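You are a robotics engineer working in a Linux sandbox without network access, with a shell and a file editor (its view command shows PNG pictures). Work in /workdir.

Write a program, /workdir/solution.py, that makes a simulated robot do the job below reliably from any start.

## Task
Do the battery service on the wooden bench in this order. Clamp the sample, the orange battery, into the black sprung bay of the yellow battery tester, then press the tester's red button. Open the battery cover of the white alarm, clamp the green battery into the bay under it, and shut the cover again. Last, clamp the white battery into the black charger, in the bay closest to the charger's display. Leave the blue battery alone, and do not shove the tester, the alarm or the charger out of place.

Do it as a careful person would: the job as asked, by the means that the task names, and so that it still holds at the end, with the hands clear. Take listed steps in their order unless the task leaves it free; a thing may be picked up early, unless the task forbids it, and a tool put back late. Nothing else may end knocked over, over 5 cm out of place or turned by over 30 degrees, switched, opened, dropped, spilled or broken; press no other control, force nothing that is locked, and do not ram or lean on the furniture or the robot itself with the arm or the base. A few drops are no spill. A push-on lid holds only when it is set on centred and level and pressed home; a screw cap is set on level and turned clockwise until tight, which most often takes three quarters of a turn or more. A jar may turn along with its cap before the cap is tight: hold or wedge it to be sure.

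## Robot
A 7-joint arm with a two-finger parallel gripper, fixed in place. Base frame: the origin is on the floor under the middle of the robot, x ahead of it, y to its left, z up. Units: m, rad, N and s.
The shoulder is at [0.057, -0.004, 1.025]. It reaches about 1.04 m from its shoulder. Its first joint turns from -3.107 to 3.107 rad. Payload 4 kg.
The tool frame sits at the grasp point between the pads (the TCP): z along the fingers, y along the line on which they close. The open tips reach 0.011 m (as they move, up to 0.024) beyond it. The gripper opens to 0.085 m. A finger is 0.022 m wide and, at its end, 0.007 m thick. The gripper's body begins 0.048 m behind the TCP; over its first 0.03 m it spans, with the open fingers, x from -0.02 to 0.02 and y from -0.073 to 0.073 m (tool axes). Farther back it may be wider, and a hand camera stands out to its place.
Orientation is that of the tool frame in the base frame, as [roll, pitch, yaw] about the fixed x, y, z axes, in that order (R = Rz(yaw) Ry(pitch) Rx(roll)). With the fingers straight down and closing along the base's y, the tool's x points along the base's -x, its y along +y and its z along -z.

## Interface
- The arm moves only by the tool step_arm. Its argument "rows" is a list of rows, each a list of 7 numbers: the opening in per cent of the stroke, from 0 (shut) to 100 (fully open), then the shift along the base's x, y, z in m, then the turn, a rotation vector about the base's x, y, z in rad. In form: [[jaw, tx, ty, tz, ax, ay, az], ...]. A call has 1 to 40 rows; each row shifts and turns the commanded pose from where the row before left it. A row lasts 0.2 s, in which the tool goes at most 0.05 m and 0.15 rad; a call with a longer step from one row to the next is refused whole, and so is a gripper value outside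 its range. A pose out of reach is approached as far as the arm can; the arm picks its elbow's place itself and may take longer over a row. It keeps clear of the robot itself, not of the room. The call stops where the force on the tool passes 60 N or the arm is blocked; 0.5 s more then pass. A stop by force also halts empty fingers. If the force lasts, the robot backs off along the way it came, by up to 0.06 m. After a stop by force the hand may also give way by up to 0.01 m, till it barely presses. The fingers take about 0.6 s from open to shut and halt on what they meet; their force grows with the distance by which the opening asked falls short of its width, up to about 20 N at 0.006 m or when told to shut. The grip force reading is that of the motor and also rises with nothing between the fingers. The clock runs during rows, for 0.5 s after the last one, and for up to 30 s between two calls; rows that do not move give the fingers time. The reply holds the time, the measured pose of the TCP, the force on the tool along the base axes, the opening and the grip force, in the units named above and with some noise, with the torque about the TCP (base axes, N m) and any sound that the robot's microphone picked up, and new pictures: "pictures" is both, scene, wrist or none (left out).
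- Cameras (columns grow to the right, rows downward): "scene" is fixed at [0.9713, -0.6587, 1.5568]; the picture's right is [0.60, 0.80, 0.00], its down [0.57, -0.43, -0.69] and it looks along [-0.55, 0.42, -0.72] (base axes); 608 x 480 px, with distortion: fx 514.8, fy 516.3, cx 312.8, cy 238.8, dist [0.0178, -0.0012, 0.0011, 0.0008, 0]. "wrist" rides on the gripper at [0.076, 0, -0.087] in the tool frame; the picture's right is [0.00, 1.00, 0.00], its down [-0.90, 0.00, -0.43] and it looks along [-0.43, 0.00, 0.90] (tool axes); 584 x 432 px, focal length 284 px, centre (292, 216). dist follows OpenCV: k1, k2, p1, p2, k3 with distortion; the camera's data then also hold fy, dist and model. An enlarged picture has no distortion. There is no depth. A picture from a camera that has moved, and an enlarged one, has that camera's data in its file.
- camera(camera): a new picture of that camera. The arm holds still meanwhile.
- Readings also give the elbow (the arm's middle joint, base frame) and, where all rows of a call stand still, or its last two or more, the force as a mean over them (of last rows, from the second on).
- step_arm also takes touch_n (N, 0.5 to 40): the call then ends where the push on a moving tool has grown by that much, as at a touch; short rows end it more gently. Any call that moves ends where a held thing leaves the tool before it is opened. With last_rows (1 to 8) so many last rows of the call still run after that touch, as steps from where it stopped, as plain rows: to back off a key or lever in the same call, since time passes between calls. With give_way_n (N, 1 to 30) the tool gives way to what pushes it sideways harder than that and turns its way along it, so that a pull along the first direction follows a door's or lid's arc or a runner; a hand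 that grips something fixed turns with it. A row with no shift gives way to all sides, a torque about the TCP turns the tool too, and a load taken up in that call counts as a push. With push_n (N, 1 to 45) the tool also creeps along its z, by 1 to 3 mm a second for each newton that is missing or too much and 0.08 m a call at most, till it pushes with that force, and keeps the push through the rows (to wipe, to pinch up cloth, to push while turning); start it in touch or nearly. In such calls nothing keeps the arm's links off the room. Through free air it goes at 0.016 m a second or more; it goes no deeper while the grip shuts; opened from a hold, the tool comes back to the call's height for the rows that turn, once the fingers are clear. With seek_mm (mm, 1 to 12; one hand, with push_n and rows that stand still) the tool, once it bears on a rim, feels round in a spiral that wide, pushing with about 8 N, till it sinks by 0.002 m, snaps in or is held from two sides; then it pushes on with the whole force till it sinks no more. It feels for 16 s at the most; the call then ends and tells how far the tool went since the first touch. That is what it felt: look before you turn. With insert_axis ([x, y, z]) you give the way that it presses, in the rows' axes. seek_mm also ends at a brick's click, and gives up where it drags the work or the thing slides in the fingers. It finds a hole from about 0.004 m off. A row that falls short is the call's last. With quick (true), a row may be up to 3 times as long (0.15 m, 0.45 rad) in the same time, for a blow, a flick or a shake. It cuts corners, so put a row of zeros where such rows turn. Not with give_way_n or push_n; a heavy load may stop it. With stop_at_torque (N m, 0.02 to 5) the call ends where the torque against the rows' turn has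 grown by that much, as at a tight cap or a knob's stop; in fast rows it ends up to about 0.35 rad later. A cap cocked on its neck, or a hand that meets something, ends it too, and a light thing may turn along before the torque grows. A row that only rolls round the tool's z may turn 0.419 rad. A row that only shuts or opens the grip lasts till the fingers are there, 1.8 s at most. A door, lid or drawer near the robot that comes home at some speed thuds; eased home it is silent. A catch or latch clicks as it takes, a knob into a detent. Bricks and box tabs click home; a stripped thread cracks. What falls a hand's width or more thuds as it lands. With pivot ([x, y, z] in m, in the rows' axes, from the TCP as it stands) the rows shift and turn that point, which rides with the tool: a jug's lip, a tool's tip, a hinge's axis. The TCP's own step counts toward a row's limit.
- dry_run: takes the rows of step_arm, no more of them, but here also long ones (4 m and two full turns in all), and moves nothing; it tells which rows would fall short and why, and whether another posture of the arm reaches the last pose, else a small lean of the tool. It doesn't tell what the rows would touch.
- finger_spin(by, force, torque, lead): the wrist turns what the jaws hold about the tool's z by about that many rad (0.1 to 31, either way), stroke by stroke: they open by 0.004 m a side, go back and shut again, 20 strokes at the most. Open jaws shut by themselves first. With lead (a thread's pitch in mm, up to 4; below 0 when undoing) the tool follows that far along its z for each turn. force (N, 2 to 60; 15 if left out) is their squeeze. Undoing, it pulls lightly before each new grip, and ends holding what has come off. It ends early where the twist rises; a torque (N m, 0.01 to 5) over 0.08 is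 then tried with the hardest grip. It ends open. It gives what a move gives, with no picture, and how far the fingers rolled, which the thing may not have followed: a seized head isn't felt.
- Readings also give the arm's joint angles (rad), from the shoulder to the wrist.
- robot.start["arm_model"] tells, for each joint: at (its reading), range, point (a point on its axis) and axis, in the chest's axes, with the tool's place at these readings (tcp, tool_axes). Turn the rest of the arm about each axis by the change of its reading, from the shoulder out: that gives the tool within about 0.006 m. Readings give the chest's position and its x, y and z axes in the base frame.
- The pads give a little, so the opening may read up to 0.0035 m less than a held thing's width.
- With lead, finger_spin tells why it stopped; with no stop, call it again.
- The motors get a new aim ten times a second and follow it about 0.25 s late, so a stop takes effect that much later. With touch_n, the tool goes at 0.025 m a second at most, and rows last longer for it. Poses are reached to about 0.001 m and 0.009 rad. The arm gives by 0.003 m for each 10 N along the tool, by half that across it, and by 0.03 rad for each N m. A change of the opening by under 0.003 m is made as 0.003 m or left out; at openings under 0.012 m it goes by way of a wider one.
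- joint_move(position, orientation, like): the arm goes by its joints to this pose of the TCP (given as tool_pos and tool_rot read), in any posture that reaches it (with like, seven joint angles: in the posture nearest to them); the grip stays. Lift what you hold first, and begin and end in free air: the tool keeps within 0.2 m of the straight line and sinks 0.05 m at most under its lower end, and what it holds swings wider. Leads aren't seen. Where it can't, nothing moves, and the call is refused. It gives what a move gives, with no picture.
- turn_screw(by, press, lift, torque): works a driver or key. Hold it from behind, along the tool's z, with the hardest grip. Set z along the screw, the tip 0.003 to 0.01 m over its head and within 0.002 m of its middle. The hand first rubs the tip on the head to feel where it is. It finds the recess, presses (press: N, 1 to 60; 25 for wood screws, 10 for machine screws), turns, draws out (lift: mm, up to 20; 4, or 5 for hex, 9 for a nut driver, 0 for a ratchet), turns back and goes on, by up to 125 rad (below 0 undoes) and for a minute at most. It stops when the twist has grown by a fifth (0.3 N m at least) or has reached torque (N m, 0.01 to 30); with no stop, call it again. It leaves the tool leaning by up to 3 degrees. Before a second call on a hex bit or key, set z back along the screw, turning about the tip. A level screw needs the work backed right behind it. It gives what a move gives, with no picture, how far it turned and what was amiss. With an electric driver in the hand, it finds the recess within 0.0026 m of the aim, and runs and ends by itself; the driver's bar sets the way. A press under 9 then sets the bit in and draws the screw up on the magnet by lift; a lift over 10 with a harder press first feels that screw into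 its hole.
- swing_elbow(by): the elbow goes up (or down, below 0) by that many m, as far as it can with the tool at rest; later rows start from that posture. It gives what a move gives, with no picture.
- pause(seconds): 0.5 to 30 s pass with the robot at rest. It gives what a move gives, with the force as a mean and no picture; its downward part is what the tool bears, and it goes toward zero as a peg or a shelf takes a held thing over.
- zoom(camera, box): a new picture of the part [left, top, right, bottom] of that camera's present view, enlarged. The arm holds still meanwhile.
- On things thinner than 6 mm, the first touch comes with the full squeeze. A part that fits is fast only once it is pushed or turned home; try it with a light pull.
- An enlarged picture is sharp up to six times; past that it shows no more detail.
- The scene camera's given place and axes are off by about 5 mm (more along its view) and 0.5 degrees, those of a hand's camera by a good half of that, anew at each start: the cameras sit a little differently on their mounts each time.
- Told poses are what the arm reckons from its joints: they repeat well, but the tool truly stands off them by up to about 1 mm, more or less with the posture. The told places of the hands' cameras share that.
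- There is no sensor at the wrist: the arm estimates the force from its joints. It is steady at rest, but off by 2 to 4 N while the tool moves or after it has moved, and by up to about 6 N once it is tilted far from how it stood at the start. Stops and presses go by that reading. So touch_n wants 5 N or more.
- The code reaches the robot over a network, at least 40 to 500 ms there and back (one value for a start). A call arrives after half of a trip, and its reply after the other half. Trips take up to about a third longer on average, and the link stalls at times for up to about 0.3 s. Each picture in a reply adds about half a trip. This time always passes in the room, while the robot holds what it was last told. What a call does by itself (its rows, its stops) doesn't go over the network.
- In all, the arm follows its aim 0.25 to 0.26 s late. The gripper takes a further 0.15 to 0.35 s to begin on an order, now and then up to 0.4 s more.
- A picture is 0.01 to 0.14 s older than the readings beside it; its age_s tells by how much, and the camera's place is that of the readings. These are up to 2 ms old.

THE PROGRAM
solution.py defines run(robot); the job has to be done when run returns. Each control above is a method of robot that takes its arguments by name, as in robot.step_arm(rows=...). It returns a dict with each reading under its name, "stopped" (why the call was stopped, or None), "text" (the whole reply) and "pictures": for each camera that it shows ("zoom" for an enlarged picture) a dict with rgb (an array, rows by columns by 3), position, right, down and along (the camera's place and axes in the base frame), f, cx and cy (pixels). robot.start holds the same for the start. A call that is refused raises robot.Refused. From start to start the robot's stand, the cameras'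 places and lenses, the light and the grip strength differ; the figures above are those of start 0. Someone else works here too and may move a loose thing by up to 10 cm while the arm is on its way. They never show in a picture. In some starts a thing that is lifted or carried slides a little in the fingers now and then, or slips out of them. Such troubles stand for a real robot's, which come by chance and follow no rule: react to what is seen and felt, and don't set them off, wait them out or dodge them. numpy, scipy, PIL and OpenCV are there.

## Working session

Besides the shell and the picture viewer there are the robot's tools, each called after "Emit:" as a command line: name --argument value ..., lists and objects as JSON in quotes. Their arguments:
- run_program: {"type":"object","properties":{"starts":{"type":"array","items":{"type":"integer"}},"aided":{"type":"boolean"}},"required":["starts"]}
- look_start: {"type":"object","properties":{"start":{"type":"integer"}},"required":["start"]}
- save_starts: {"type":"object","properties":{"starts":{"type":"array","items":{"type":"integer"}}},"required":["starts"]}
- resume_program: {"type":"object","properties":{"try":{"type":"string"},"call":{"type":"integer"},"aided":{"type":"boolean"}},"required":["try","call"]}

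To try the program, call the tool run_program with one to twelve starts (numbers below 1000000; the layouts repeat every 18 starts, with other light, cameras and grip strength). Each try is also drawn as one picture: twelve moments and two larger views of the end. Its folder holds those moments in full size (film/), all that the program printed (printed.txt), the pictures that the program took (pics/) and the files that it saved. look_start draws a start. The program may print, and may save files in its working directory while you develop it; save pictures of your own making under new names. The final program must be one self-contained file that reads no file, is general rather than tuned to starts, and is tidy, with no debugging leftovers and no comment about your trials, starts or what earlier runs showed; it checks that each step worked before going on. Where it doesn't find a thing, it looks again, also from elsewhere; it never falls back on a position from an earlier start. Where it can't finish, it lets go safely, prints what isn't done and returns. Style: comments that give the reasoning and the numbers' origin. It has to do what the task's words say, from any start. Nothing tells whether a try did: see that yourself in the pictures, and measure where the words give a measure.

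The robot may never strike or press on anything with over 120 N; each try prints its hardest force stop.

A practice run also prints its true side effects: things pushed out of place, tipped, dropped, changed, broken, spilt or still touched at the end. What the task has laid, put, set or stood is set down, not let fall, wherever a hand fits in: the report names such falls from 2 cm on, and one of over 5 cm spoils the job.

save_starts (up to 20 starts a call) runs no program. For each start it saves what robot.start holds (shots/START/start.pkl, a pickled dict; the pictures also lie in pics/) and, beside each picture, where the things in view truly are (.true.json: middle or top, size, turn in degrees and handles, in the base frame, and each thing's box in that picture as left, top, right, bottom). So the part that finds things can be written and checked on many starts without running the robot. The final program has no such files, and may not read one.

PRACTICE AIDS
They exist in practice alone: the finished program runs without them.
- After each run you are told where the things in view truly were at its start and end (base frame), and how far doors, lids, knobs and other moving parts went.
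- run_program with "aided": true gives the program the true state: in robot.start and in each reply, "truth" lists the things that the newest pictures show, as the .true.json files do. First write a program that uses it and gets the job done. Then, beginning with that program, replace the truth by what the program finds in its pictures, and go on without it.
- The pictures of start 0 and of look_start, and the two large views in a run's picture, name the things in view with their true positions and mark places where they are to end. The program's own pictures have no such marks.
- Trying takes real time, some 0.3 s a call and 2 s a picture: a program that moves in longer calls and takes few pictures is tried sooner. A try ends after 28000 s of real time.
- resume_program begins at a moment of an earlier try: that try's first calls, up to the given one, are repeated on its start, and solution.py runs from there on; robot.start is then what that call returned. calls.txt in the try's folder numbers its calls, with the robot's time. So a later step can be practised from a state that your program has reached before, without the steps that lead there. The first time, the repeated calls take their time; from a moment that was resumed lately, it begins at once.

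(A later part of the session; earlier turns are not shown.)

View /tmp/a.png

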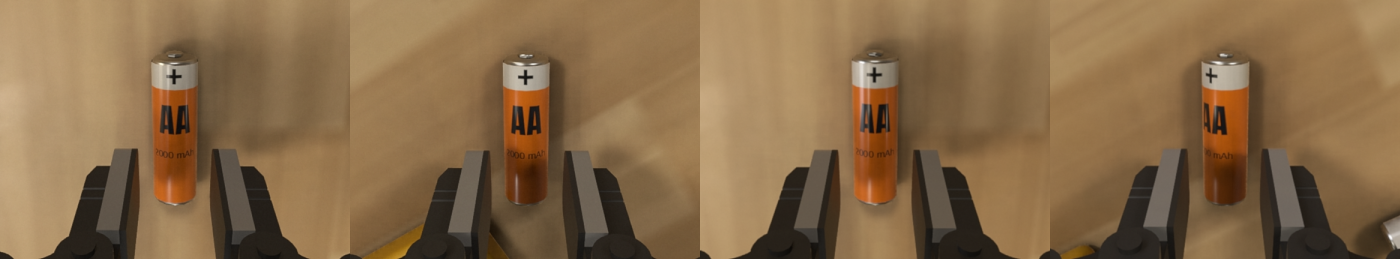

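```bash
cd /workdir/dev; ls; wc -l p1.py p2.py p3.py; cat build.sh; cat p1.py
```

```text
al.py
avg.py
avg2.py
ba.pkl
ba.py
brief.sh
build.sh
cal.pkl
data.py
dbg.py
ds.py
emu.py
emu2.py
emu3.py
emu4.py
ev.sh
ex1.py
ex2.py
lg.sh
lib0.py
mont.py
mv.py
odd.py
ortho0.py
p1.py
p2.py
p2_old.py
p2_v4.py
p3.py
p3_old.py
p3_v4.py
rd.py
show.py
t1.py
t2.py
tv1.py
tv10.py
tv11.py
tv12.py
tv13.py
tv2.py
tv20.py
tv21.py
tv22.py
tv23.py
tv24.py
tv25.py
tv26.py
tv27.py
tv28.py
tv29.py
tv3.py
tv30.py
tv31.py
tv32.py
tv33.py
tv34.py
tv35.py
tv36.py
tv37.py
tv4.py
tv5.py
tv6.py
tv7.py
tv8.py
tv9.py
  456 p1.py
  322 p2.py
  374 p3.py
 1152 total
#!/bin/bash
# usage: build.sh extra files...
cd /workdir/dev; cat p1.py p2.py $(ls p3.py 2>/dev/null) "$@" > ../solution.py; python -m py_compile ../solution.py && wc -l ../solution.py
"""Battery service: orange cell into the tester, green into the alarm, white into the charger.

Everything is found with the hand camera. A coarse template search tells roughly where a thing
is; an edge fit in an enlarged picture then gives its pose to a few tenths of a millimetre.

Lengths are in mm and angles in degrees; only the calls to the robot use m and rad.
A pose is a 4 x 4 matrix that maps a thing's own axes into the robot's base frame.
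"""
import re
from collections import namedtuple
from itertools import product

import cv2
import numpy as np
from scipy.optimize import least_squares
from scipy.spatial.transform import Rotation


class Trouble(Exception):
    """A step cannot be finished; the text says why."""


# ------------------------------------------------------------------------------ geometry

def shift(x, y, z):
    pose = np.eye(4)
    pose[:3, 3] = x, y, z
    return pose


def turn(x=0.0, y=0.0, z=0.0):
    """Rotation given as a rotation vector in degrees."""
    pose = np.eye(4)
    pose[:3, :3] = Rotation.from_rotvec([x, y, z], degrees=True).as_matrix()
    return pose


def offset(six):
    """Small change of a pose: three shifts and three turns."""
    return shift(*six[:3]) @ turn(*six[3:])


def inverse(pose):
    return np.linalg.inv(pose)


def place(pose):
    return pose[:3, 3].copy()


def transform(pose, points):
    return np.asarray(points, float) @ pose[:3, :3].T + pose[:3, 3]


def heading(pose):
    """Direction of the pose's x axis on the bench."""
    return np.degrees(np.arctan2(pose[1, 0], pose[0, 0]))


def wrap(angle):
    return (angle + 180.0) % 360.0 - 180.0


def alike(pose, other, distance=15.0):
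    """Whether two poses on the bench are about the same."""
    return np.linalg.norm(place(pose) - place(other)) < distance and abs(wrap(heading(pose) - heading(other))) < 20


DOWN = turn(x=180)  # makes a tool frame, z down, from a frame with z up


# ------------------------------------------------------------------------------ the things

# Colours as the cameras show them in middling light. Only contrasts are ever compared,
# so brightness and colour cast matter little.
WOOD, WHITE, GREY, DARK, BLACK = (165, 128, 82), (208, 195, 168), (120, 112, 98), (62, 57, 47), (30, 28, 22)
YELLOW, RED, LCD = (188, 135, 22), (155, 35, 35), (148, 149, 116)
ORANGE, GREEN, BLUE = (200, 98, 28), (72, 125, 58), (50, 80, 150)
ANY = (np.nan,) * 3  # for places whose look changes during the job

# A flat patch of colour on a thing: centre, size and shape. `around` is the colour beside it
# where its outline is crisp enough to measure with, else None.
Mark = namedtuple("Mark", "x y z width depth colour around round", defaults=(None, False))

# Sample points on outlines, each with its outward normal, its tangent and the colour step
# (inside minus outside) that is expected there; a step of zero stands for "any contrast".
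Edges = namedtuple("Edges", "points normals tangents steps")


def join_edges(parts):
    return Edges(*(np.concatenate(field) for field in zip(*parts)))


def line_edges(start, end, normal, step, count):
    along = np.subtract(end, start, dtype=float)
    points = start + np.linspace(0, 1, count)[:, None] * along
    return Edges(points, *(np.tile(np.asarray(v, float), (count, 1))
                           for v in (normal, along / np.linalg.norm(along), step)))


def mark_edges(mark):
    """A mark's outline, sampled about every 2 mm and leaving out the corners."""
    centre, step = np.array(mark[:3], float), np.subtract(mark.colour, mark.around)
    if mark.round:
        angle = np.linspace(0, 2 * np.pi, max(12, int(1.5 * mark.width)), endpoint=False)
        out = np.c_[np.cos(angle), np.sin(angle), 0 * angle]
        return Edges(centre + out * mark.width / 2, out, np.cross([0, 0, 1], out), np.tile(step, (len(out), 1)))
    half, sides = np.array([mark.width / 2, mark.depth / 2, 0]), []
    for normal in np.array([[1, 0, 0], [0, 1, 0], [-1, 0, 0], [0, -1, 0]]):
        middle, span = centre + normal * half, 0.8 * half * np.cross([0, 0, 1], normal)
        sides.append(line_edges(middle - span, middle + span, normal, step, max(2, int(np.linalg.norm(span)))))
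    return join_edges(sides)


class Device:
    """Tester, alarm or charger. Its origin is the middle of the floor of the bay to be filled,
    x points to the bay's plus contact and z up; the controls lie towards -y."""

    def __init__(self, name, height, marks, lines=(), rim=7.0):
        self.name, self.marks = name, marks
        self.height = height  # of the origin over the bench
        self.rim = rim        # how much bench round it belongs to its template
        self.outline = join_edges([mark_edges(m) for m in marks if m.around] + list(lines))
        self.middle = np.array(marks[0][:3], float)
        self.size = np.hypot(marks[0].width, marks[0].depth)

    def edges(self, eye):
        return self.outline


class Cell:
    """An AA cell. Its origin is its middle, x points to its plus end."""

    RADIUS, LENGTH = 7.2, 50.2
    LABEL_START, BAND_START, LABEL_END = -23.3, 15.4, 22.9  # the pale band is at the plus end
    height, middle, size = RADIUS, np.zeros(3), 60.0

    def __init__(self, name, colour, rim=7.0):
        self.name, self.colour, self.rim = name, colour, rim
        ink = BLACK if colour != GREEN else WHITE
        self.marks = [Mark(0, 0, 0, 49, 14.4, colour), Mark(20, 0, 0, 8, 14.4, WHITE),
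                      Mark(7, 0, 0, 8, 9, tuple(np.add(colour, ink) / 2))]

    def edges(self, eye, ground=WOOD, flanks_from=-22):
        """The two flanks and the rings round the label, as far as they face a camera at `eye`.
        `ground` is the colour behind the cell."""
        axis = np.array([1.0, 0, 0])
        front = np.array([0, eye[1], eye[2]]) / np.hypot(eye[1], eye[2])
        side = np.cross(axis, front)
        parts = []
        for out in (side, -side):
            for start, end, colour in ((flanks_from, 14, self.colour), (17, 22, WHITE)):
                step = np.nan_to_num(np.subtract(colour, ground))
                parts.append(line_edges(start * axis + self.RADIUS * out, end * axis + self.RADIUS * out,
                                        out, step, (end - start) // 2 + 1))
        angle = np.radians(np.linspace(-50, 50, 11))[:, None]
        ring = np.cos(angle) * front + np.sin(angle) * side
        rings = [(self.LABEL_START, -1, np.nan_to_num(np.subtract(self.colour, ground))),
                 (self.LABEL_END, 1, np.subtract(WHITE, GREY))]
        if self.colour != WHITE:
            rings.append((self.BAND_START, 1, np.subtract(self.colour, WHITE)))
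        for x, sign, step in rings:
            parts.append(Edges(x * axis + self.RADIUS * ring, np.tile(sign * axis, (11, 1)),
                               np.cross(axis, ring), np.tile(step, (11, 1))))
        return join_edges(parts)

    def has_label(self, picture, pose):
        """Whether it is this cell that lies there, and this way round. The cells are all of one
        shape, and their print may have rolled out of sight."""
        eye = eye_of(picture, pose)

        def between(start, end):
            x, angle = np.meshgrid(np.linspace(start, end, 9), np.arctan2(eye[1], eye[2]) + np.linspace(-0.7, 0.7, 9))
            ring = np.stack([x, self.RADIUS * np.sin(angle), self.RADIUS * np.cos(angle)], -1)
            return tones(picture.colours(transform(pose, ring)))

        def hue(start, end):
            seen = np.median(between(start, end), (0, 1))
            return min((ORANGE, GREEN, WHITE, BLUE, WOOD, YELLOW),
                       key=lambda colour: np.linalg.norm((tones(colour) - seen)[1:]))

        # On the white cell only shade tells the ends apart: its band is a tenth darker than its label.
        # The same step at the other end is taken off, so that soft shadows cancel.
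        step = sum(end * (between(16.2 * end, 21 * end) - between(13.2 * end, 14.6 * end))[..., 0].mean()
                   for end in (1, -1))
        return (picture.shows(transform(pose, [(-22, 0, 0), (22, 0, 0)])).all()
                and hue(-21, -8) == self.colour and hue(16.5, 22) == WHITE and (self.colour != WHITE or step < 0))


# The sizes below were measured in rectified close-ups. The first mark is the body.
TESTER_BUTTON = Mark(26.1, -38.2, 4.0, 17.3, 17.3, RED, None, True)
TESTER = Device("tester", 16.0, [
    Mark(0, -20.8, 0, 83, 74, YELLOW),
    Mark(0, 0, 8, 58, 20, BLACK), Mark(0, 0, 8, 53, 17, ANY),              # bay
    Mark(-14.0, -38.2, 0.5, 48.1, 22.0, BLACK, YELLOW),                    # display frame
    Mark(-14.0, -38.2, 0.5, 44.1, 18.1, LCD, BLACK),
    Mark(26.1, -38.2, 0.0, 21.1, 21.1, DARK, YELLOW, True),                # ring round the button
    TESTER_BUTTON,
], [line_edges((x, -8, 11), (x, 8, 11), (np.sign(x), 0, 0), np.subtract(BLACK, YELLOW), 8)
    for x in (-29.2, 29.2)])                                               # end walls of the bay
ALARM = Device("alarm", 12.0, [
    Mark(0, -28, 20, 100, 114, WHITE),
    Mark(0, 10, 20, 120, 64, ANY),                                         # cover or compartment
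    Mark(22.2, -51.1, 20.3, 27.2, 27.2, GREY, WHITE, True),                # its own test button
    Mark(-1.9, -41.1, 20.4, 4.1, 4.1, BLACK, WHITE, True),                 # lamps
    Mark(-1.9, -61.2, 20.4, 5.9, 5.9, BLACK, WHITE, True),
    Mark(-26.0, -53.3, 20.5, 30.6, 24.2, (150, 140, 120), WHITE),          # the vent bars as one block
])
CHARGER = Device("charger", 20.0, [
    Mark(0, 4.2, 0, 80, 108, DARK),
    Mark(0, 0, 4, 58, 28, ANY), Mark(0, 36, 4, 58, 24, BLACK),             # the two bays
    Mark(0, -32.05, 0.5, 64, 22, BLACK),                                   # display frame
    Mark(0, -32.05, 0.5, 60.2, 18.1, LCD, BLACK),
    Mark(-14.15, -27.4, 0.5, 11.7, 5.4, BLACK, LCD),                       # its two bars
    Mark(14.15, -27.4, 0.5, 11.7, 5.4, BLACK, LCD),
], rim=-2.0)  # seen at a slant, its dark sides would blur the outline
ORANGE_CELL, GREEN_CELL = Cell("orange battery", ORANGE), Cell("green battery", GREEN)
WHITE_CELL = Cell("white battery", WHITE)


def cover_pose(alarm, angle):
    """The alarm's cover, opened by `angle`. Its origin is on the hinge; the plate reaches 50 mm
    along -y and its outer face lies at z = 4."""
    return alarm @ shift(0, 29.7, 18) @ turn(x=-angle)


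# From outside, the cover shows its sides and its front edge. Its inner face lies in the shade and
# hardly differs from the wood, so from that side its bright rim and its tab are used.
ON_WOOD = np.subtract(WHITE, WOOD)
COVER_OUTSIDE = join_edges(
    [line_edges((x, -48, 3), (x, -12, 3), (np.sign(x), 0, 0), ON_WOOD, 19) for x in (-50, 50)]
    + [line_edges((x, -50, 4), (x + 32, -50, 4), (0, -1, 0), np.zeros(3), 12) for x in (-48, 16)])
COVER_INSIDE = join_edges(
    [line_edges((x, -50, z), (x + width, -50, z), (0, 0, 1), ON_WOOD, 12)
     for x, width, z in ((-48, 32, 4), (-10, 20, 13), (16, 32, 4))]
    + [line_edges((x, -50, 6), (x, -50, 12), (np.sign(x), 0, 0), ON_WOOD, 6) for x in (-11.5, 11.5)])


# ------------------------------------------------------------------------------ pictures

class Picture:
    """A picture with the camera's pose. `mount` corrects the told pose, in the camera's axes."""

    def __init__(self, data, mount=np.eye(4)):
        self.hand = None  # the fingertips' pose and their opening, where they hide part of the view
        self.rgb = np.asarray(data["rgb"], np.float32)
        self.told = shift(*np.multiply(data["position"], 1000))
        axes = np.array([data["right"], data["down"], data["along"]], float).T
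        self.told[:3, :3] = Rotation.from_matrix(axes).as_matrix()
        self.pose = self.told @ mount
        self.f, self.centre = data["f"], np.array([data["cx"], data["cy"]]) - 0.5
        smooth = cv2.GaussianBlur(self.rgb, (0, 0), 0.8)
        self.slopes = [cv2.Sobel(smooth, -1, dx, 1 - dx) / 8 for dx in (1, 0)]

    def project(self, points):
        """Pixels of points in the base frame, and how many pixels a millimetre is there."""
        local = transform(inverse(self.pose), points)
        scale = self.f / np.maximum(local[..., 2], 1.0)
        return self.centre + local[..., :2] * scale[..., None], scale

    def shows(self, points):
        """Which points lie within the picture and are not behind the fingers."""
        pixels = self.project(points)[0]
        shown = ((pixels >= 3) & (pixels <= np.array(self.rgb.shape[1::-1]) - 4)).all(-1)
        if self.hand is not None:
            # Where the line of sight crosses the plane of the fingers' near sides, each covers a
            # wedge that starts at its tip and widens with the linkage; the palm begins 65 mm back.
            tips, opening = self.hand
            eye = transform(inverse(tips), place(self.pose))
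            sight = transform(inverse(tips), points) - eye
            crossing = eye + sight * ((eye[0] - 13) / np.maximum(-sight[..., :1], 1e-6))
            back, aside = -crossing[..., 2], abs(crossing[..., 1])
            before = back < 13 * (opening / 85) ** 2 - 1  # the tips draw back as they open
            between = (aside < opening / 2 * np.maximum(0.66, 1 - back / 120) - 3) & (back < 65)
            shown &= before | between | (aside > opening / 2 + 11 + 0.8 * back)
        return shown

    def colours(self, points):
        return sample(self.rgb, self.project(points)[0])


def sample(image, pixels):
    """The image at a two-dimensional array of pixel positions."""
    pixels = pixels.astype(np.float32)
    return cv2.remap(image, pixels[..., 0], pixels[..., 1], cv2.INTER_LINEAR, borderMode=cv2.BORDER_REPLICATE)


def tones(rgb):
    """Log brightness and two log colour ratios; light and colour cast only add constants to them.
    Brightness counts half, because shadows change it."""
    red, green, blue = np.moveaxis(np.log(np.asarray(rgb, np.float32) + 50), -1, 0)
    return np.stack([0.5 * green, red - green, blue - green], -1)


def template(thing, pixel):
    """The thing from above with a rim of bench, `pixel` mm to a pixel, centred on its middle."""
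    body = thing.marks[0]
    half = np.ceil((np.array([body.width, body.depth]) / 2 + thing.rim) / pixel).astype(int)
    x, y = np.meshgrid(*((np.arange(4 * (2 * n + 1)) - 4 * n - 1.5) * pixel / 4 for n in half))
    image = np.full(x.shape + (3,), WOOD, np.float32)
    for mark in thing.marks:
        u, v = (x + body.x - mark.x) / mark.width, (y + body.y - mark.y) / mark.depth
        image[(np.hypot(u, v) if mark.round else np.maximum(abs(u), abs(v))) < 0.5] = mark.colour
    return tones(cv2.resize(image, tuple(2 * half + 1), interpolation=cv2.INTER_AREA))


def search(thing, picture, bench, centre, radius, headings=range(0, 360, 10), count=1):
    """The likeliest poses of a thing that stands on the bench within `radius` of `centre`,
    as (likeness, pose). Likeness is 1 for the template's own pattern at its own contrast."""
    pixel = thing.size / (70 if radius < 100 else 35)
    pattern = template(thing, pixel)
    weights = np.isfinite(pattern[..., 0]) / np.float32(np.isfinite(pattern[..., 0]).sum())
    pattern = np.nan_to_num(pattern - np.nanmean(pattern, (0, 1)))
    contrast = (weights * (pattern ** 2).sum(-1)).sum()
    half = int((radius + thing.size / 2) / pixel) + 8
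    level = bench + thing.height + thing.middle[2]
    x, y = np.meshgrid(*[np.arange(-2 * half, 2 * half + 1) * pixel / 2] * 2)
    plane = np.stack([x + centre[0], y + centre[1], level + 0 * x], -1)
    (pixels, scale), seen = picture.project(plane), picture.shows(plane)
    if not seen.any():
        return []
    blur = max(0.3, 0.3 * pixel * np.median(scale[seen]))
    ground = tones(sample(cv2.GaussianBlur(picture.rgb, (0, 0), blur), pixels))
    ground = np.where(seen[..., None], ground - np.median(ground[seen], 0), 0)[::2, ::2].astype(np.float32)

    top, top_heading = np.full(ground.shape[:2], -1, np.float32), np.zeros(ground.shape[:2])
    size = ground.shape[1::-1]
    for angle in headings:
        spin = cv2.getRotationMatrix2D((half, half), angle, 1)
        layers = cv2.split(cv2.warpAffine(ground, spin, size))
        common = sum(cv2.filter2D(layer, -1, weights * pattern[..., i]) for i, layer in enumerate(layers))
        spread = cv2.filter2D(sum(layer ** 2 for layer in layers), -1, weights) \
            - sum(cv2.filter2D(layer, -1, weights) ** 2 for layer in layers)
        likeness = 2 * common / (spread + contrast)
        likeness = cv2.warpAffine(likeness, spin, size, flags=cv2.INTER_LINEAR | cv2.WARP_INVERSE_MAP)
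        top_heading[likeness > top] = angle
        top = np.maximum(top, likeness)

    x, y, found = x[::2, ::2], y[::2, ::2], []
    top[np.hypot(x, y) > radius] = -1
    for _ in range(count):
        peak = np.unravel_index(np.argmax(top), top.shape)
        pose = shift(centre[0] + x[peak], centre[1] + y[peak], level) @ turn(z=top_heading[peak])
        found.append((float(top[peak]), pose @ shift(*-thing.middle)))
        top[np.hypot(x - x[peak], y - y[peak]) < thing.size / 2] = -1
    return found


def nearest_edges(picture, pose, edges, reach):
    """Looks up to `reach` mm to either side of each outline point for the edge expected there.
    Gives the pixels found, the edges' normals in the picture and whether each was found."""
    def pixels_at(points):
        return picture.project(transform(pose, points))

    pixels, scale = pixels_at(edges.points)
    along = pixels_at(edges.points + 0.1 * edges.tangents)[0] - pixels
    out = pixels_at(edges.points + 0.1 * edges.normals)[0] - pixels
    normals = np.c_[-along[:, 1], along[:, 0]] / np.linalg.norm(along, axis=1, keepdims=True)
    normals *= np.sign((normals * out).sum(1))[:, None]
    stations = np.linspace(-1, 1, 41)
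    span = np.maximum(reach * scale, 2.0)[:, None] * normals
    probes = pixels[:, None] + stations[:, None] * span[:, None]
    slope = sum(sample(picture.slopes[i], probes) * normals[:, None, i, None] for i in (0, 1))
    size = np.linalg.norm(edges.steps, axis=1)[:, None]
    strength = np.where(size > 0, -(slope * edges.steps[:, None]).sum(-1) / np.maximum(size, 1),
                        np.linalg.norm(slope, axis=-1))
    # Of the local peaks take the strongest, with a liking for near ones.
    left, middle, right = strength[:, :-2], strength[:, 1:-1], strength[:, 2:]
    peaks = np.where((middle >= left) & (middle > right), middle, 0)
    index = np.arange(len(pixels)), np.argmax(peaks * np.exp(-stations[1:-1] ** 2), 1)
    between = 0.5 * (left - right)[index] / np.minimum((left - 2 * middle + right)[index], -1e-6)
    station = stations[1:-1][index[1]] + np.clip(between, -0.5, 0.5) * (stations[1] - stations[0])
    found = peaks[index] > 4.0  # levels per pixel: wood grain and noise stay below this
    return pixels + station[:, None] * span, normals, found


def fit(picture, pose, edges, freedom, reaches=(3.0, 2.0, 1.0, 0.7)):
    """Moves a pose until its outline lies on the picture's edges. `freedom` is how far each of its
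    three shifts and three turns may be off (0: fixed). Gives the pose and the share of the
    outline that was then found in place."""
    usable = picture.shows(transform(pose, edges.points))
    if usable.sum() < max(10, 0.4 * len(usable)):
        return pose, 0.0
    edges = Edges(*(field[usable] for field in edges))
    freedom = np.asarray(freedom, float)
    free = freedom > 0
    amounts = np.zeros(free.sum())

    def moved(amounts):
        six = np.zeros(6)
        six[free] = amounts * freedom[free]
        return pose @ offset(six)

    def misses(amounts):
        pixels, scale = picture.project(transform(moved(amounts), edges.points))
        return ((pixels - targets) * normals).sum(1) / scale

    for reach in reaches:
        targets, normals, found = nearest_edges(picture, moved(amounts), edges, reach)
        if free.any():
            amounts = least_squares(lambda a: np.r_[misses(a) * found, 0.3 * a], amounts,
                                    loss="cauchy", f_scale=reach / 4, max_nfev=12).x
    tolerance = max(0.45, 0.9 / picture.project(place(pose))[1])
    return moved(amounts), float(np.mean(found & (abs(misses(amounts)) < tolerance)))


def best(fits):
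    """Of several results of `fit`, the one with the greatest share."""
    return max(fits, key=lambda result: result[1], default=(None, 0.0))


def eye_of(picture, pose):
    """The camera's place in a thing's own axes."""
    return transform(inverse(pose), place(picture.pose))


def cover_angle(picture, alarm):
    """The opening angle at which the cover's outline lies best on the picture's edges."""
    def support(angle):
        pose = cover_pose(alarm, angle)
        edges = COVER_OUTSIDE if eye_of(picture, pose)[2] > 4 else COVER_INSIDE
        targets, _, found = nearest_edges(picture, pose, edges, 1.5)
        pixels, scale = picture.project(transform(pose, edges.points))
        found &= picture.shows(transform(pose, edges.points))
        return np.mean(found * np.exp(-(np.linalg.norm(targets - pixels, axis=1) / scale) ** 2))

    return max(range(-2, 110), key=support)


def cell_on_top(picture, cell, top, radius):
    """The pose and share of a cell that lies, at any slant, within `radius` of the point `top` on a
    device. Its surroundings are unknown, so many starts are tried, also from a template without rim."""
    starts = [pose for thing in (cell, Cell(cell.name, cell.colour, rim=0)) for first in range(0, 360, 20)
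              for _, pose in search(thing, picture, top[2], top, radius, (first, first + 10))]
    fits = [fit(picture, start, cell.edges(eye_of(picture, start), ANY), (3, 3, 6, 0, 10, 8), (4, 3, 2, 1, 0.7))
            for start in starts]
    # A display looks like a white cell that hovers 30 mm or more over it.
    return best((pose, share) for pose, share in fits if pose[2, 3] < top[2] + 23 and cell.has_label(picture, pose))


def mount_from(sightings):
    """The hand camera's mounting error and the true place of a point, from sightings
    (picture, point as measured in it) of that one point from several sides."""
    local = [transform(inverse(picture.pose), point) for picture, point in sightings]

    def misses(guess):
        mount, errors = offset(guess[:6]), [guess[:3] / 3.0, guess[3:6] / 0.3]  # the stated mounting error
        for (picture, _), seen in zip(sightings, local):
            # Across the line of sight a sighting is good to 0.3 mm; its depth, judged by size,
            # to 1 mm at a distance of 200 mm.
            point = transform(inverse(picture.told @ mount), guess[6:])
            errors += [(point[:2] * seen[2] / point[2] - seen[:2]) / 0.3, [(point[2] - seen[2]) / (seen[2] / 200) ** 2]]
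        return np.concatenate(errors)

    solved = least_squares(misses, np.r_[np.zeros(6), sightings[-1][1]], loss="soft_l1").x
    return offset(solved[:6]), solved[6:]
```

```bash
cd /workdir/dev; cat p2.py
```

```text
# ------------------------------------------------------------------------------ the arm

class Arm:
    """Moves the fingertips. Their frame is the tool frame, shifted to the ends of the fingers."""

    TO_TIPS = shift(0, 0, 24.5)   # nearly shut, the fingers end this far beyond the TCP
    STROKE = 85.0
    WRIST = 334.0                 # from the tips back to the wrist joint, by the arm model
    NEAREST, FARTHEST = 280.0, 720.0  # wrist to shoulder, inside the limits of the elbow

    def __init__(self, robot):
        self.robot = robot
        self.slipped = None  # the tips' pose at which a thing left them since they last opened or shut
        self.note(robot.start)
        self.asked = min(self.opening, self.STROKE)
        self.shoulder = 1000 * np.add(robot.start["chest position"], robot.start["arm_model"]["point"][1])

    def note(self, reply):
        tool = shift(*np.multiply(reply["tool_pos"], 1000))
        tool[:3, :3] = Rotation.from_euler("xyz", reply["tool_rot"]).as_matrix()
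        self.tips = tool @ self.TO_TIPS
        self.opening = 1000 * reply["gripper_width"]
        self.clicked = "click" in reply["text"]
        self.short = "out of reach" in reply["text"]
        self.flipped = reply["joint angles"][5] < -0.6  # the wrist is bent the other way than in the plain posture
        return reply

    def carrying(self):
        """Whether the fingers, told to shut, have stopped on something as thick as a cell."""
        return self.asked == 0 and abs(self.opening - 2 * Cell.RADIUS) < 3.5

    def bearing(self, pose):
        """Direction from the shoulder to a pose."""
        x, y, _ = place(pose) - self.shoulder
        return np.degrees(np.arctan2(y, x))

    def stretch(self, pose):
        return np.linalg.norm(transform(pose, (0, 0, -self.WRIST)) - self.shoulder)

    def lean(self, pose, about=None, axis=None):
        """The pose, turned no more than the arm's reach needs about a level axis through `about`."""
        about = place(pose) if about is None else about
        if axis is None:
            axis = turn(z=self.bearing(pose))[:3, 1]
        options = (shift(*about) @ turn(*(sign * angle * axis)) @ shift(*-about) @ pose
                   for angle in range(41) for sign in (1, -1))
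        return next((p for p in options if self.NEAREST <= self.stretch(p) <= self.FARTHEST), pose)

    def follow(self, poses, pace=30.0, touch=None, resumes=10):
        """Goes through the poses in straight lines, `pace` mm to a row at most. With `touch` it
        stops once the push has grown by so many N. Tells whether it got to the end."""
        rows, legs, last = [], [], self.tips
        for leg, pose in enumerate(poses):
            spin = Rotation.from_matrix(pose[:3, :3] @ last[:3, :3].T).as_rotvec()
            way = place(pose @ inverse(self.TO_TIPS)) - place(last @ inverse(self.TO_TIPS))
            count = int(max(1, np.ceil(np.linalg.norm(way) / pace), np.ceil(np.linalg.norm(spin) / 0.12)))
            rows += [[100 * self.asked / self.STROKE, *(way / count / 1000), *(spin / count)]] * count
            legs += [leg] * count
            last = pose
        options = {} if touch is None else {"touch_n": touch}
        for first in range(0, len(rows), 40):
            reply = self.note(self.robot.step_arm(rows=np.array(rows[first:first + 40]).tolist(), **options))
            lost = re.search(r"(?:row (\d+): )?the held thing left", reply["text"])
            if lost and self.asked > 0 and resumes:  # nothing was carried: both fingers only leaned on it
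                row = min(first + int(lost[1] or 40), len(rows)) - 1
                return self.follow(poses[legs[row]:], pace, touch, resumes - 1)
            if lost:
                self.slipped = self.tips
            if reply["stopped"] or self.short:
                return False
        return True

    def go(self, pose, **options):
        return self.follow([pose], **options)

    def rise(self, height, **options):
        return self.go(shift(0, 0, height) @ self.tips, **options)

    def settle(self, pose):
        """Friction in the joints leaves up to 1 mm after a move; this takes most of it out."""
        for _ in range(3):
            if not self.go(pose, touch=8.0):
                return False
            if np.linalg.norm(place(pose) - place(self.tips)) < 0.35:
                break
        return True

    def grip(self, opening):
        self.asked, self.slipped = opening, None
        self.note(self.robot.step_arm(rows=[[100 * opening / self.STROKE, 0, 0, 0, 0, 0, 0]]))

    def arc(self, goal, clear):
        """Goes to a pose on an arc round the shoulder, with the tips at least at the height `clear`.
        The hand turns so that its camera never passes the side towards the shoulder,
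        where the last joint has its stop."""
        start, end = (shift(0, 0, max(0, clear - pose[2, 3])) @ pose for pose in (self.tips, goal))
        outward = [wrap(heading(pose) - self.bearing(pose)) for pose in (start, end)]
        swing = wrap(self.bearing(end) - self.bearing(start))
        spin = swing + outward[1] - outward[0]
        tilt = Rotation.from_matrix((end @ inverse(turn(z=spin) @ start))[:3, :3]).as_rotvec(degrees=True)
        count = int(max(np.linalg.norm(place(end) - place(start)) / 25, (abs(spin) + np.linalg.norm(tilt)) / 6) + 1)
        arms = [transform(turn(z=-self.bearing(pose)), place(pose) - self.shoulder) for pose in (start, end)]
        path = []
        for part in np.linspace(0, 1, count + 1):
            pose = turn(*(part * tilt)) @ turn(z=part * spin) @ start
            pose[:3, 3] = self.shoulder + transform(turn(z=self.bearing(start) + part * swing),
                                                    arms[0] + part * (arms[1] - arms[0]))
            path.append(self.lean(pose))
        self.follow(path + [goal], pace=15 if self.carrying() else 30)

    def unwind(self):
        """Takes the plain posture, elbow up and wrist untwisted. A move by the joints sweeps wide,
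        so it is made above the shoulder's height, to the first place that they find a way to."""
        height = max(self.tips[2, 3] - self.shoulder[2], 100)
        self.go(self.lean(shift(0, 0, self.shoulder[2] + height - self.tips[2, 3]) @ self.tips))
        for bearing, radius in product((0, -25, 25, -50), (380, 450)):
            tool = shift(*self.shoulder) @ turn(z=bearing) @ shift(radius, 0, height) @ DOWN @ inverse(self.TO_TIPS)
            try:
                self.note(self.robot.joint_move(
                    position=(place(tool) / 1000).tolist(),
                    orientation=Rotation.from_matrix(tool[:3, :3]).as_euler("xyz").tolist(),
                    like=[float(np.radians(bearing)), 0.2, 0.0, 1.4, 0.0, 1.4, 0.0]))
                return
            except self.robot.Refused:
                continue

    def travel(self, goal, clear):
        """Like `arc`. The arm picks its own posture and can wind itself up against its joints' stops;
        it then sets out anew from the plain posture."""
        self.arc(goal, clear)
        if self.short or self.flipped:
            self.unwind()
            self.arc(goal, clear)


# ------------------------------------------------------------------------------ finding things

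class Eyes:
    """Keeps track of the bench's height and of where things were last seen."""

    LIKENESS, SHARE = 0.45, 0.65  # of the template and the outline; look-alikes stay under one of these

    def __init__(self, robot, arm):
        self.robot, self.arm = robot, arm
        self.wide = Picture(robot.camera(camera="wrist")["pictures"]["wrist"])
        self.camera = inverse(arm.tips) @ self.wide.told  # the camera on the hand, as told
        self.mount = np.eye(4)
        self.bench = None
        self.seen = {}

    def develop(self, data, hand=True):
        """The told places of camera and tool disagree by a millimetre or two that does not turn with
        the hand. The arm is steered by the tool's readings, so the camera is placed from those."""
        picture = Picture(data)
        picture.told[:3, 3] += place(self.arm.tips) - place(picture.told @ inverse(self.camera))
        picture.pose = picture.told @ self.mount
        picture.hand = (self.arm.tips, self.arm.opening) if hand else None
        return picture

    def picture(self):
        return self.develop(self.robot.camera(camera="wrist")["pictures"]["wrist"])

    def zoom(self, point, span, hand=True):
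        """An enlarged picture that shows at least `span` mm round a point."""
        self.wide.pose = self.arm.tips @ self.camera @ self.mount
        pixel, scale = self.wide.project(point)
        size = np.array(self.wide.rgb.shape[1::-1], float)
        half = size / 2 * np.clip(span * scale / size.min(), 1 / 6, 1)
        pixel = np.clip(pixel, half, size - half)
        reply = self.robot.zoom(camera="wrist", box=np.r_[pixel - half, pixel + half].tolist())
        return self.develop(reply["pictures"]["zoom"], hand)

    def identify(self, thing, picture, guess, radius=25.0, rise=0.0):
        """The thing's exact pose if the picture shows it near `guess`, else None.
        `rise` is how far its height may differ from that of the guess."""
        bench = guess[2, 3] - thing.height
        found = search(thing, picture, bench, transform(guess, thing.middle), radius)
        starts = [guess] + [pose for likeness, pose in found if likeness >= self.LIKENESS]
        if isinstance(thing, Cell):  # its outline also fits the wrong way round
            starts += [pose @ turn(z=180) for pose in starts]
        fits = [fit(picture, pose, thing.edges(eye_of(picture, pose)), (3, 3, rise, 0, 0, 5)) for pose in starts]
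        pose, share = best(result for result in fits if isinstance(thing, Device) or thing.has_label(picture, result[0]))
        return pose if share >= self.SHARE else None

    def measure(self, thing, guess, hand=True):
        pose = self.identify(thing, self.zoom(transform(guess, thing.middle), thing.size + 25, hand), guess)
        if pose is not None:
            self.seen[thing] = pose
        return pose

    def expect(self, thing, pose):
        """Makes the next search for a thing begin on the bench under this pose."""
        self.seen[thing] = shift(*pose[:2, 3], self.bench + thing.height) @ turn(z=heading(pose))

    def scan(self, thing, picture):
        """Looks for a thing anywhere in a wide picture just taken, and checks the likeliest
        places in enlarged ones."""
        height = picture.pose[2, 3] - self.bench
        centre = transform(picture.pose, (0, 0, height))
        for likeness, guess in search(thing, picture, self.bench, centre, 1.3 * height, count=3):
            if likeness >= self.LIKENESS and self.measure(thing, guess) is not None:
                return True
        return False

    def lookouts(self, interest):
        """Goes through poses high over the near and the far part of the arm's reach, each time
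        to the one left that looks nearest to the point that `interest()` gives."""
        views = []
        for bearing in (0, -30, 30, -60, 60):
            ahead = shift(*self.arm.shoulder) @ turn(z=bearing)
            for radius, pitch, gaze in ((380, 25, 420), (470, 45, 650)):
                views.append((transform(ahead, (gaze, 0, 0)), ahead @ shift(radius, 0, 120) @ DOWN @ turn(y=pitch)))
        while views:
            _, pose = views.pop(np.argmin([np.linalg.norm((gaze - interest())[:2]) for gaze, _ in views]))
            self.arm.travel(pose, pose[2, 3])
            yield self.picture()

    def find_bench(self):
        """Finds the tester, whose size in the picture tells the height of the bench."""
        for picture in self.lookouts(lambda: self.arm.shoulder + (420, 0, 0)):
            guesses = []
            for distance in np.geomspace(250, 750, 12):
                centre = transform(picture.pose, (0, 0, distance))
                guesses += search(TESTER, picture, picture.pose[2, 3] - distance, centre, 1.2 * distance,
                                  range(0, 360, 12))
            likeness, guess = max(guesses, key=lambda result: result[0])
            if likeness < self.LIKENESS:
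                continue
            picture = self.zoom(transform(guess, TESTER.middle), TESTER.size + 50)
            sight = transform(guess, TESTER.middle) - place(picture.pose)
            for factor in (0, 0.03, -0.03, 0.06, -0.06):
                pose = self.identify(TESTER, picture, shift(*(factor * sight)) @ guess, rise=15)
                if pose is not None:
                    self.seen[TESTER], self.bench = pose, pose[2, 3] - TESTER.height
                    return picture, transform(pose, TESTER.middle)
        raise Trouble("the tester was not found")

    def calibrate(self):
        """The camera sits some 3 mm off its told place, and a bay leaves a cell 1.3 mm of play.
        Looks at the tester from several sides and finds the mounting that makes the looks agree."""
        for _ in range(3):
            self.mount = np.eye(4)
            sightings = [self.find_bench()]
            tester = self.seen[TESTER]
            middle = transform(tester, TESTER.middle)
            for aside, pitch in ((0, 25), (-90, 0), (0, 0), (90, 0)):
                self.arm.travel(self.viewpoint(middle, self.arm.bearing(tester) + aside, 75, pitch), self.bench + 70)
                picture = self.zoom(middle, TESTER.size + 25)
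                pose = self.identify(TESTER, picture, tester, rise=10)
                if pose is None:
                    break
                sightings.append((picture, transform(pose, TESTER.middle)))
            else:
                self.mount, middle = mount_from(sightings)
                spread = [np.linalg.norm(transform(p.told @ self.mount @ inverse(p.told), point) - middle)
                          for p, point in sightings[1:]]
                if max(spread) < 2.5:  # else the tester was moved meanwhile
                    self.seen[TESTER] = shift(*(middle - transform(tester, TESTER.middle))) @ tester
                    self.bench = self.seen[TESTER][2, 3] - TESTER.height
                    return
        raise Trouble("the looks at the tester do not agree")

    def level(self, rise):
        """Takes over a felt correction of the bench's height. Pictures hardly tell that from the
        camera's height on the hand, so the two were misjudged together."""
        self.bench += rise
        self.seen = {thing: shift(0, 0, rise) @ pose for thing, pose in self.seen.items()}
        self.mount = inverse(self.camera) @ shift(0, 0, -rise) @ self.camera @ self.mount

    def viewpoint(self, point, direction, gap, pitch=0.0):
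        """Tips `gap` mm over a point and 40 mm short of it, so that the fingers hide nothing."""
        pose = shift(*point) @ turn(z=direction) @ DOWN @ turn(y=pitch) @ shift(-40, 0, -gap)
        return self.arm.lean(pose, about=point)

    def survey(self, things):
        """Looks from one lookout after another until all these things have been seen: first where
        they were lost, or else round the things that are known."""
        lost = [self.seen.pop(thing) for thing in things if thing in self.seen]
        for picture in self.lookouts(lambda: np.mean([place(p) for p in lost or self.seen.values()], axis=0)):
            things = [thing for thing in things if not self.scan(thing, picture)]
            if not things:
                return
        raise Trouble("not found: " + ", ".join(thing.name for thing in things))

    def find(self, thing, gap, clear, aside=0.0, point=None):
        """Goes to look at a thing from close by, along its x axis turned by `aside`, and gives its
        pose. It may have been moved, so the hand follows until it stands where it was expected.
        Glare can wash out a display; a second look is taken at another angle."""
        if thing not in self.seen:
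            self.survey([thing])
        misses = 0
        for _ in range(10):
            guess = self.seen[thing]
            pitch = (0, 14, -12)[misses % 3]
            self.arm.travel(self.viewpoint(transform(guess, point or thing.middle), heading(guess) + aside,
                                           gap + abs(pitch), pitch), clear)
            pose = self.measure(thing, guess)
            if pose is None:
                misses += 1
                if not self.scan(thing, self.picture()) and misses % 3 == 0:
                    self.survey([thing])
            elif alike(pose, guess):
                return pose
        raise Trouble(f"the {thing.name} is never where it was just seen")

    def on_top(self, cell, device, clear):
        """The pose of a cell that lies loose on a device, or None. A look tells its height only to
        about 5 mm, so a second one is taken along the cell, where that does not shift it sideways."""
        top = transform(self.seen[device], device.middle)
        view, sighted = shift(*top) @ turn(z=heading(self.seen[device])), False
        for _ in range(3):
            self.arm.travel(self.viewpoint(place(view), heading(view), 60), clear)
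            pose, share = cell_on_top(self.zoom(top, device.size + 10), cell, top, device.size / 2)
            if share < self.SHARE:
                view = view @ turn(z=60)
            elif sighted:
                return pose
            else:
                view, sighted = pose, True
        return view if sighted else None
```

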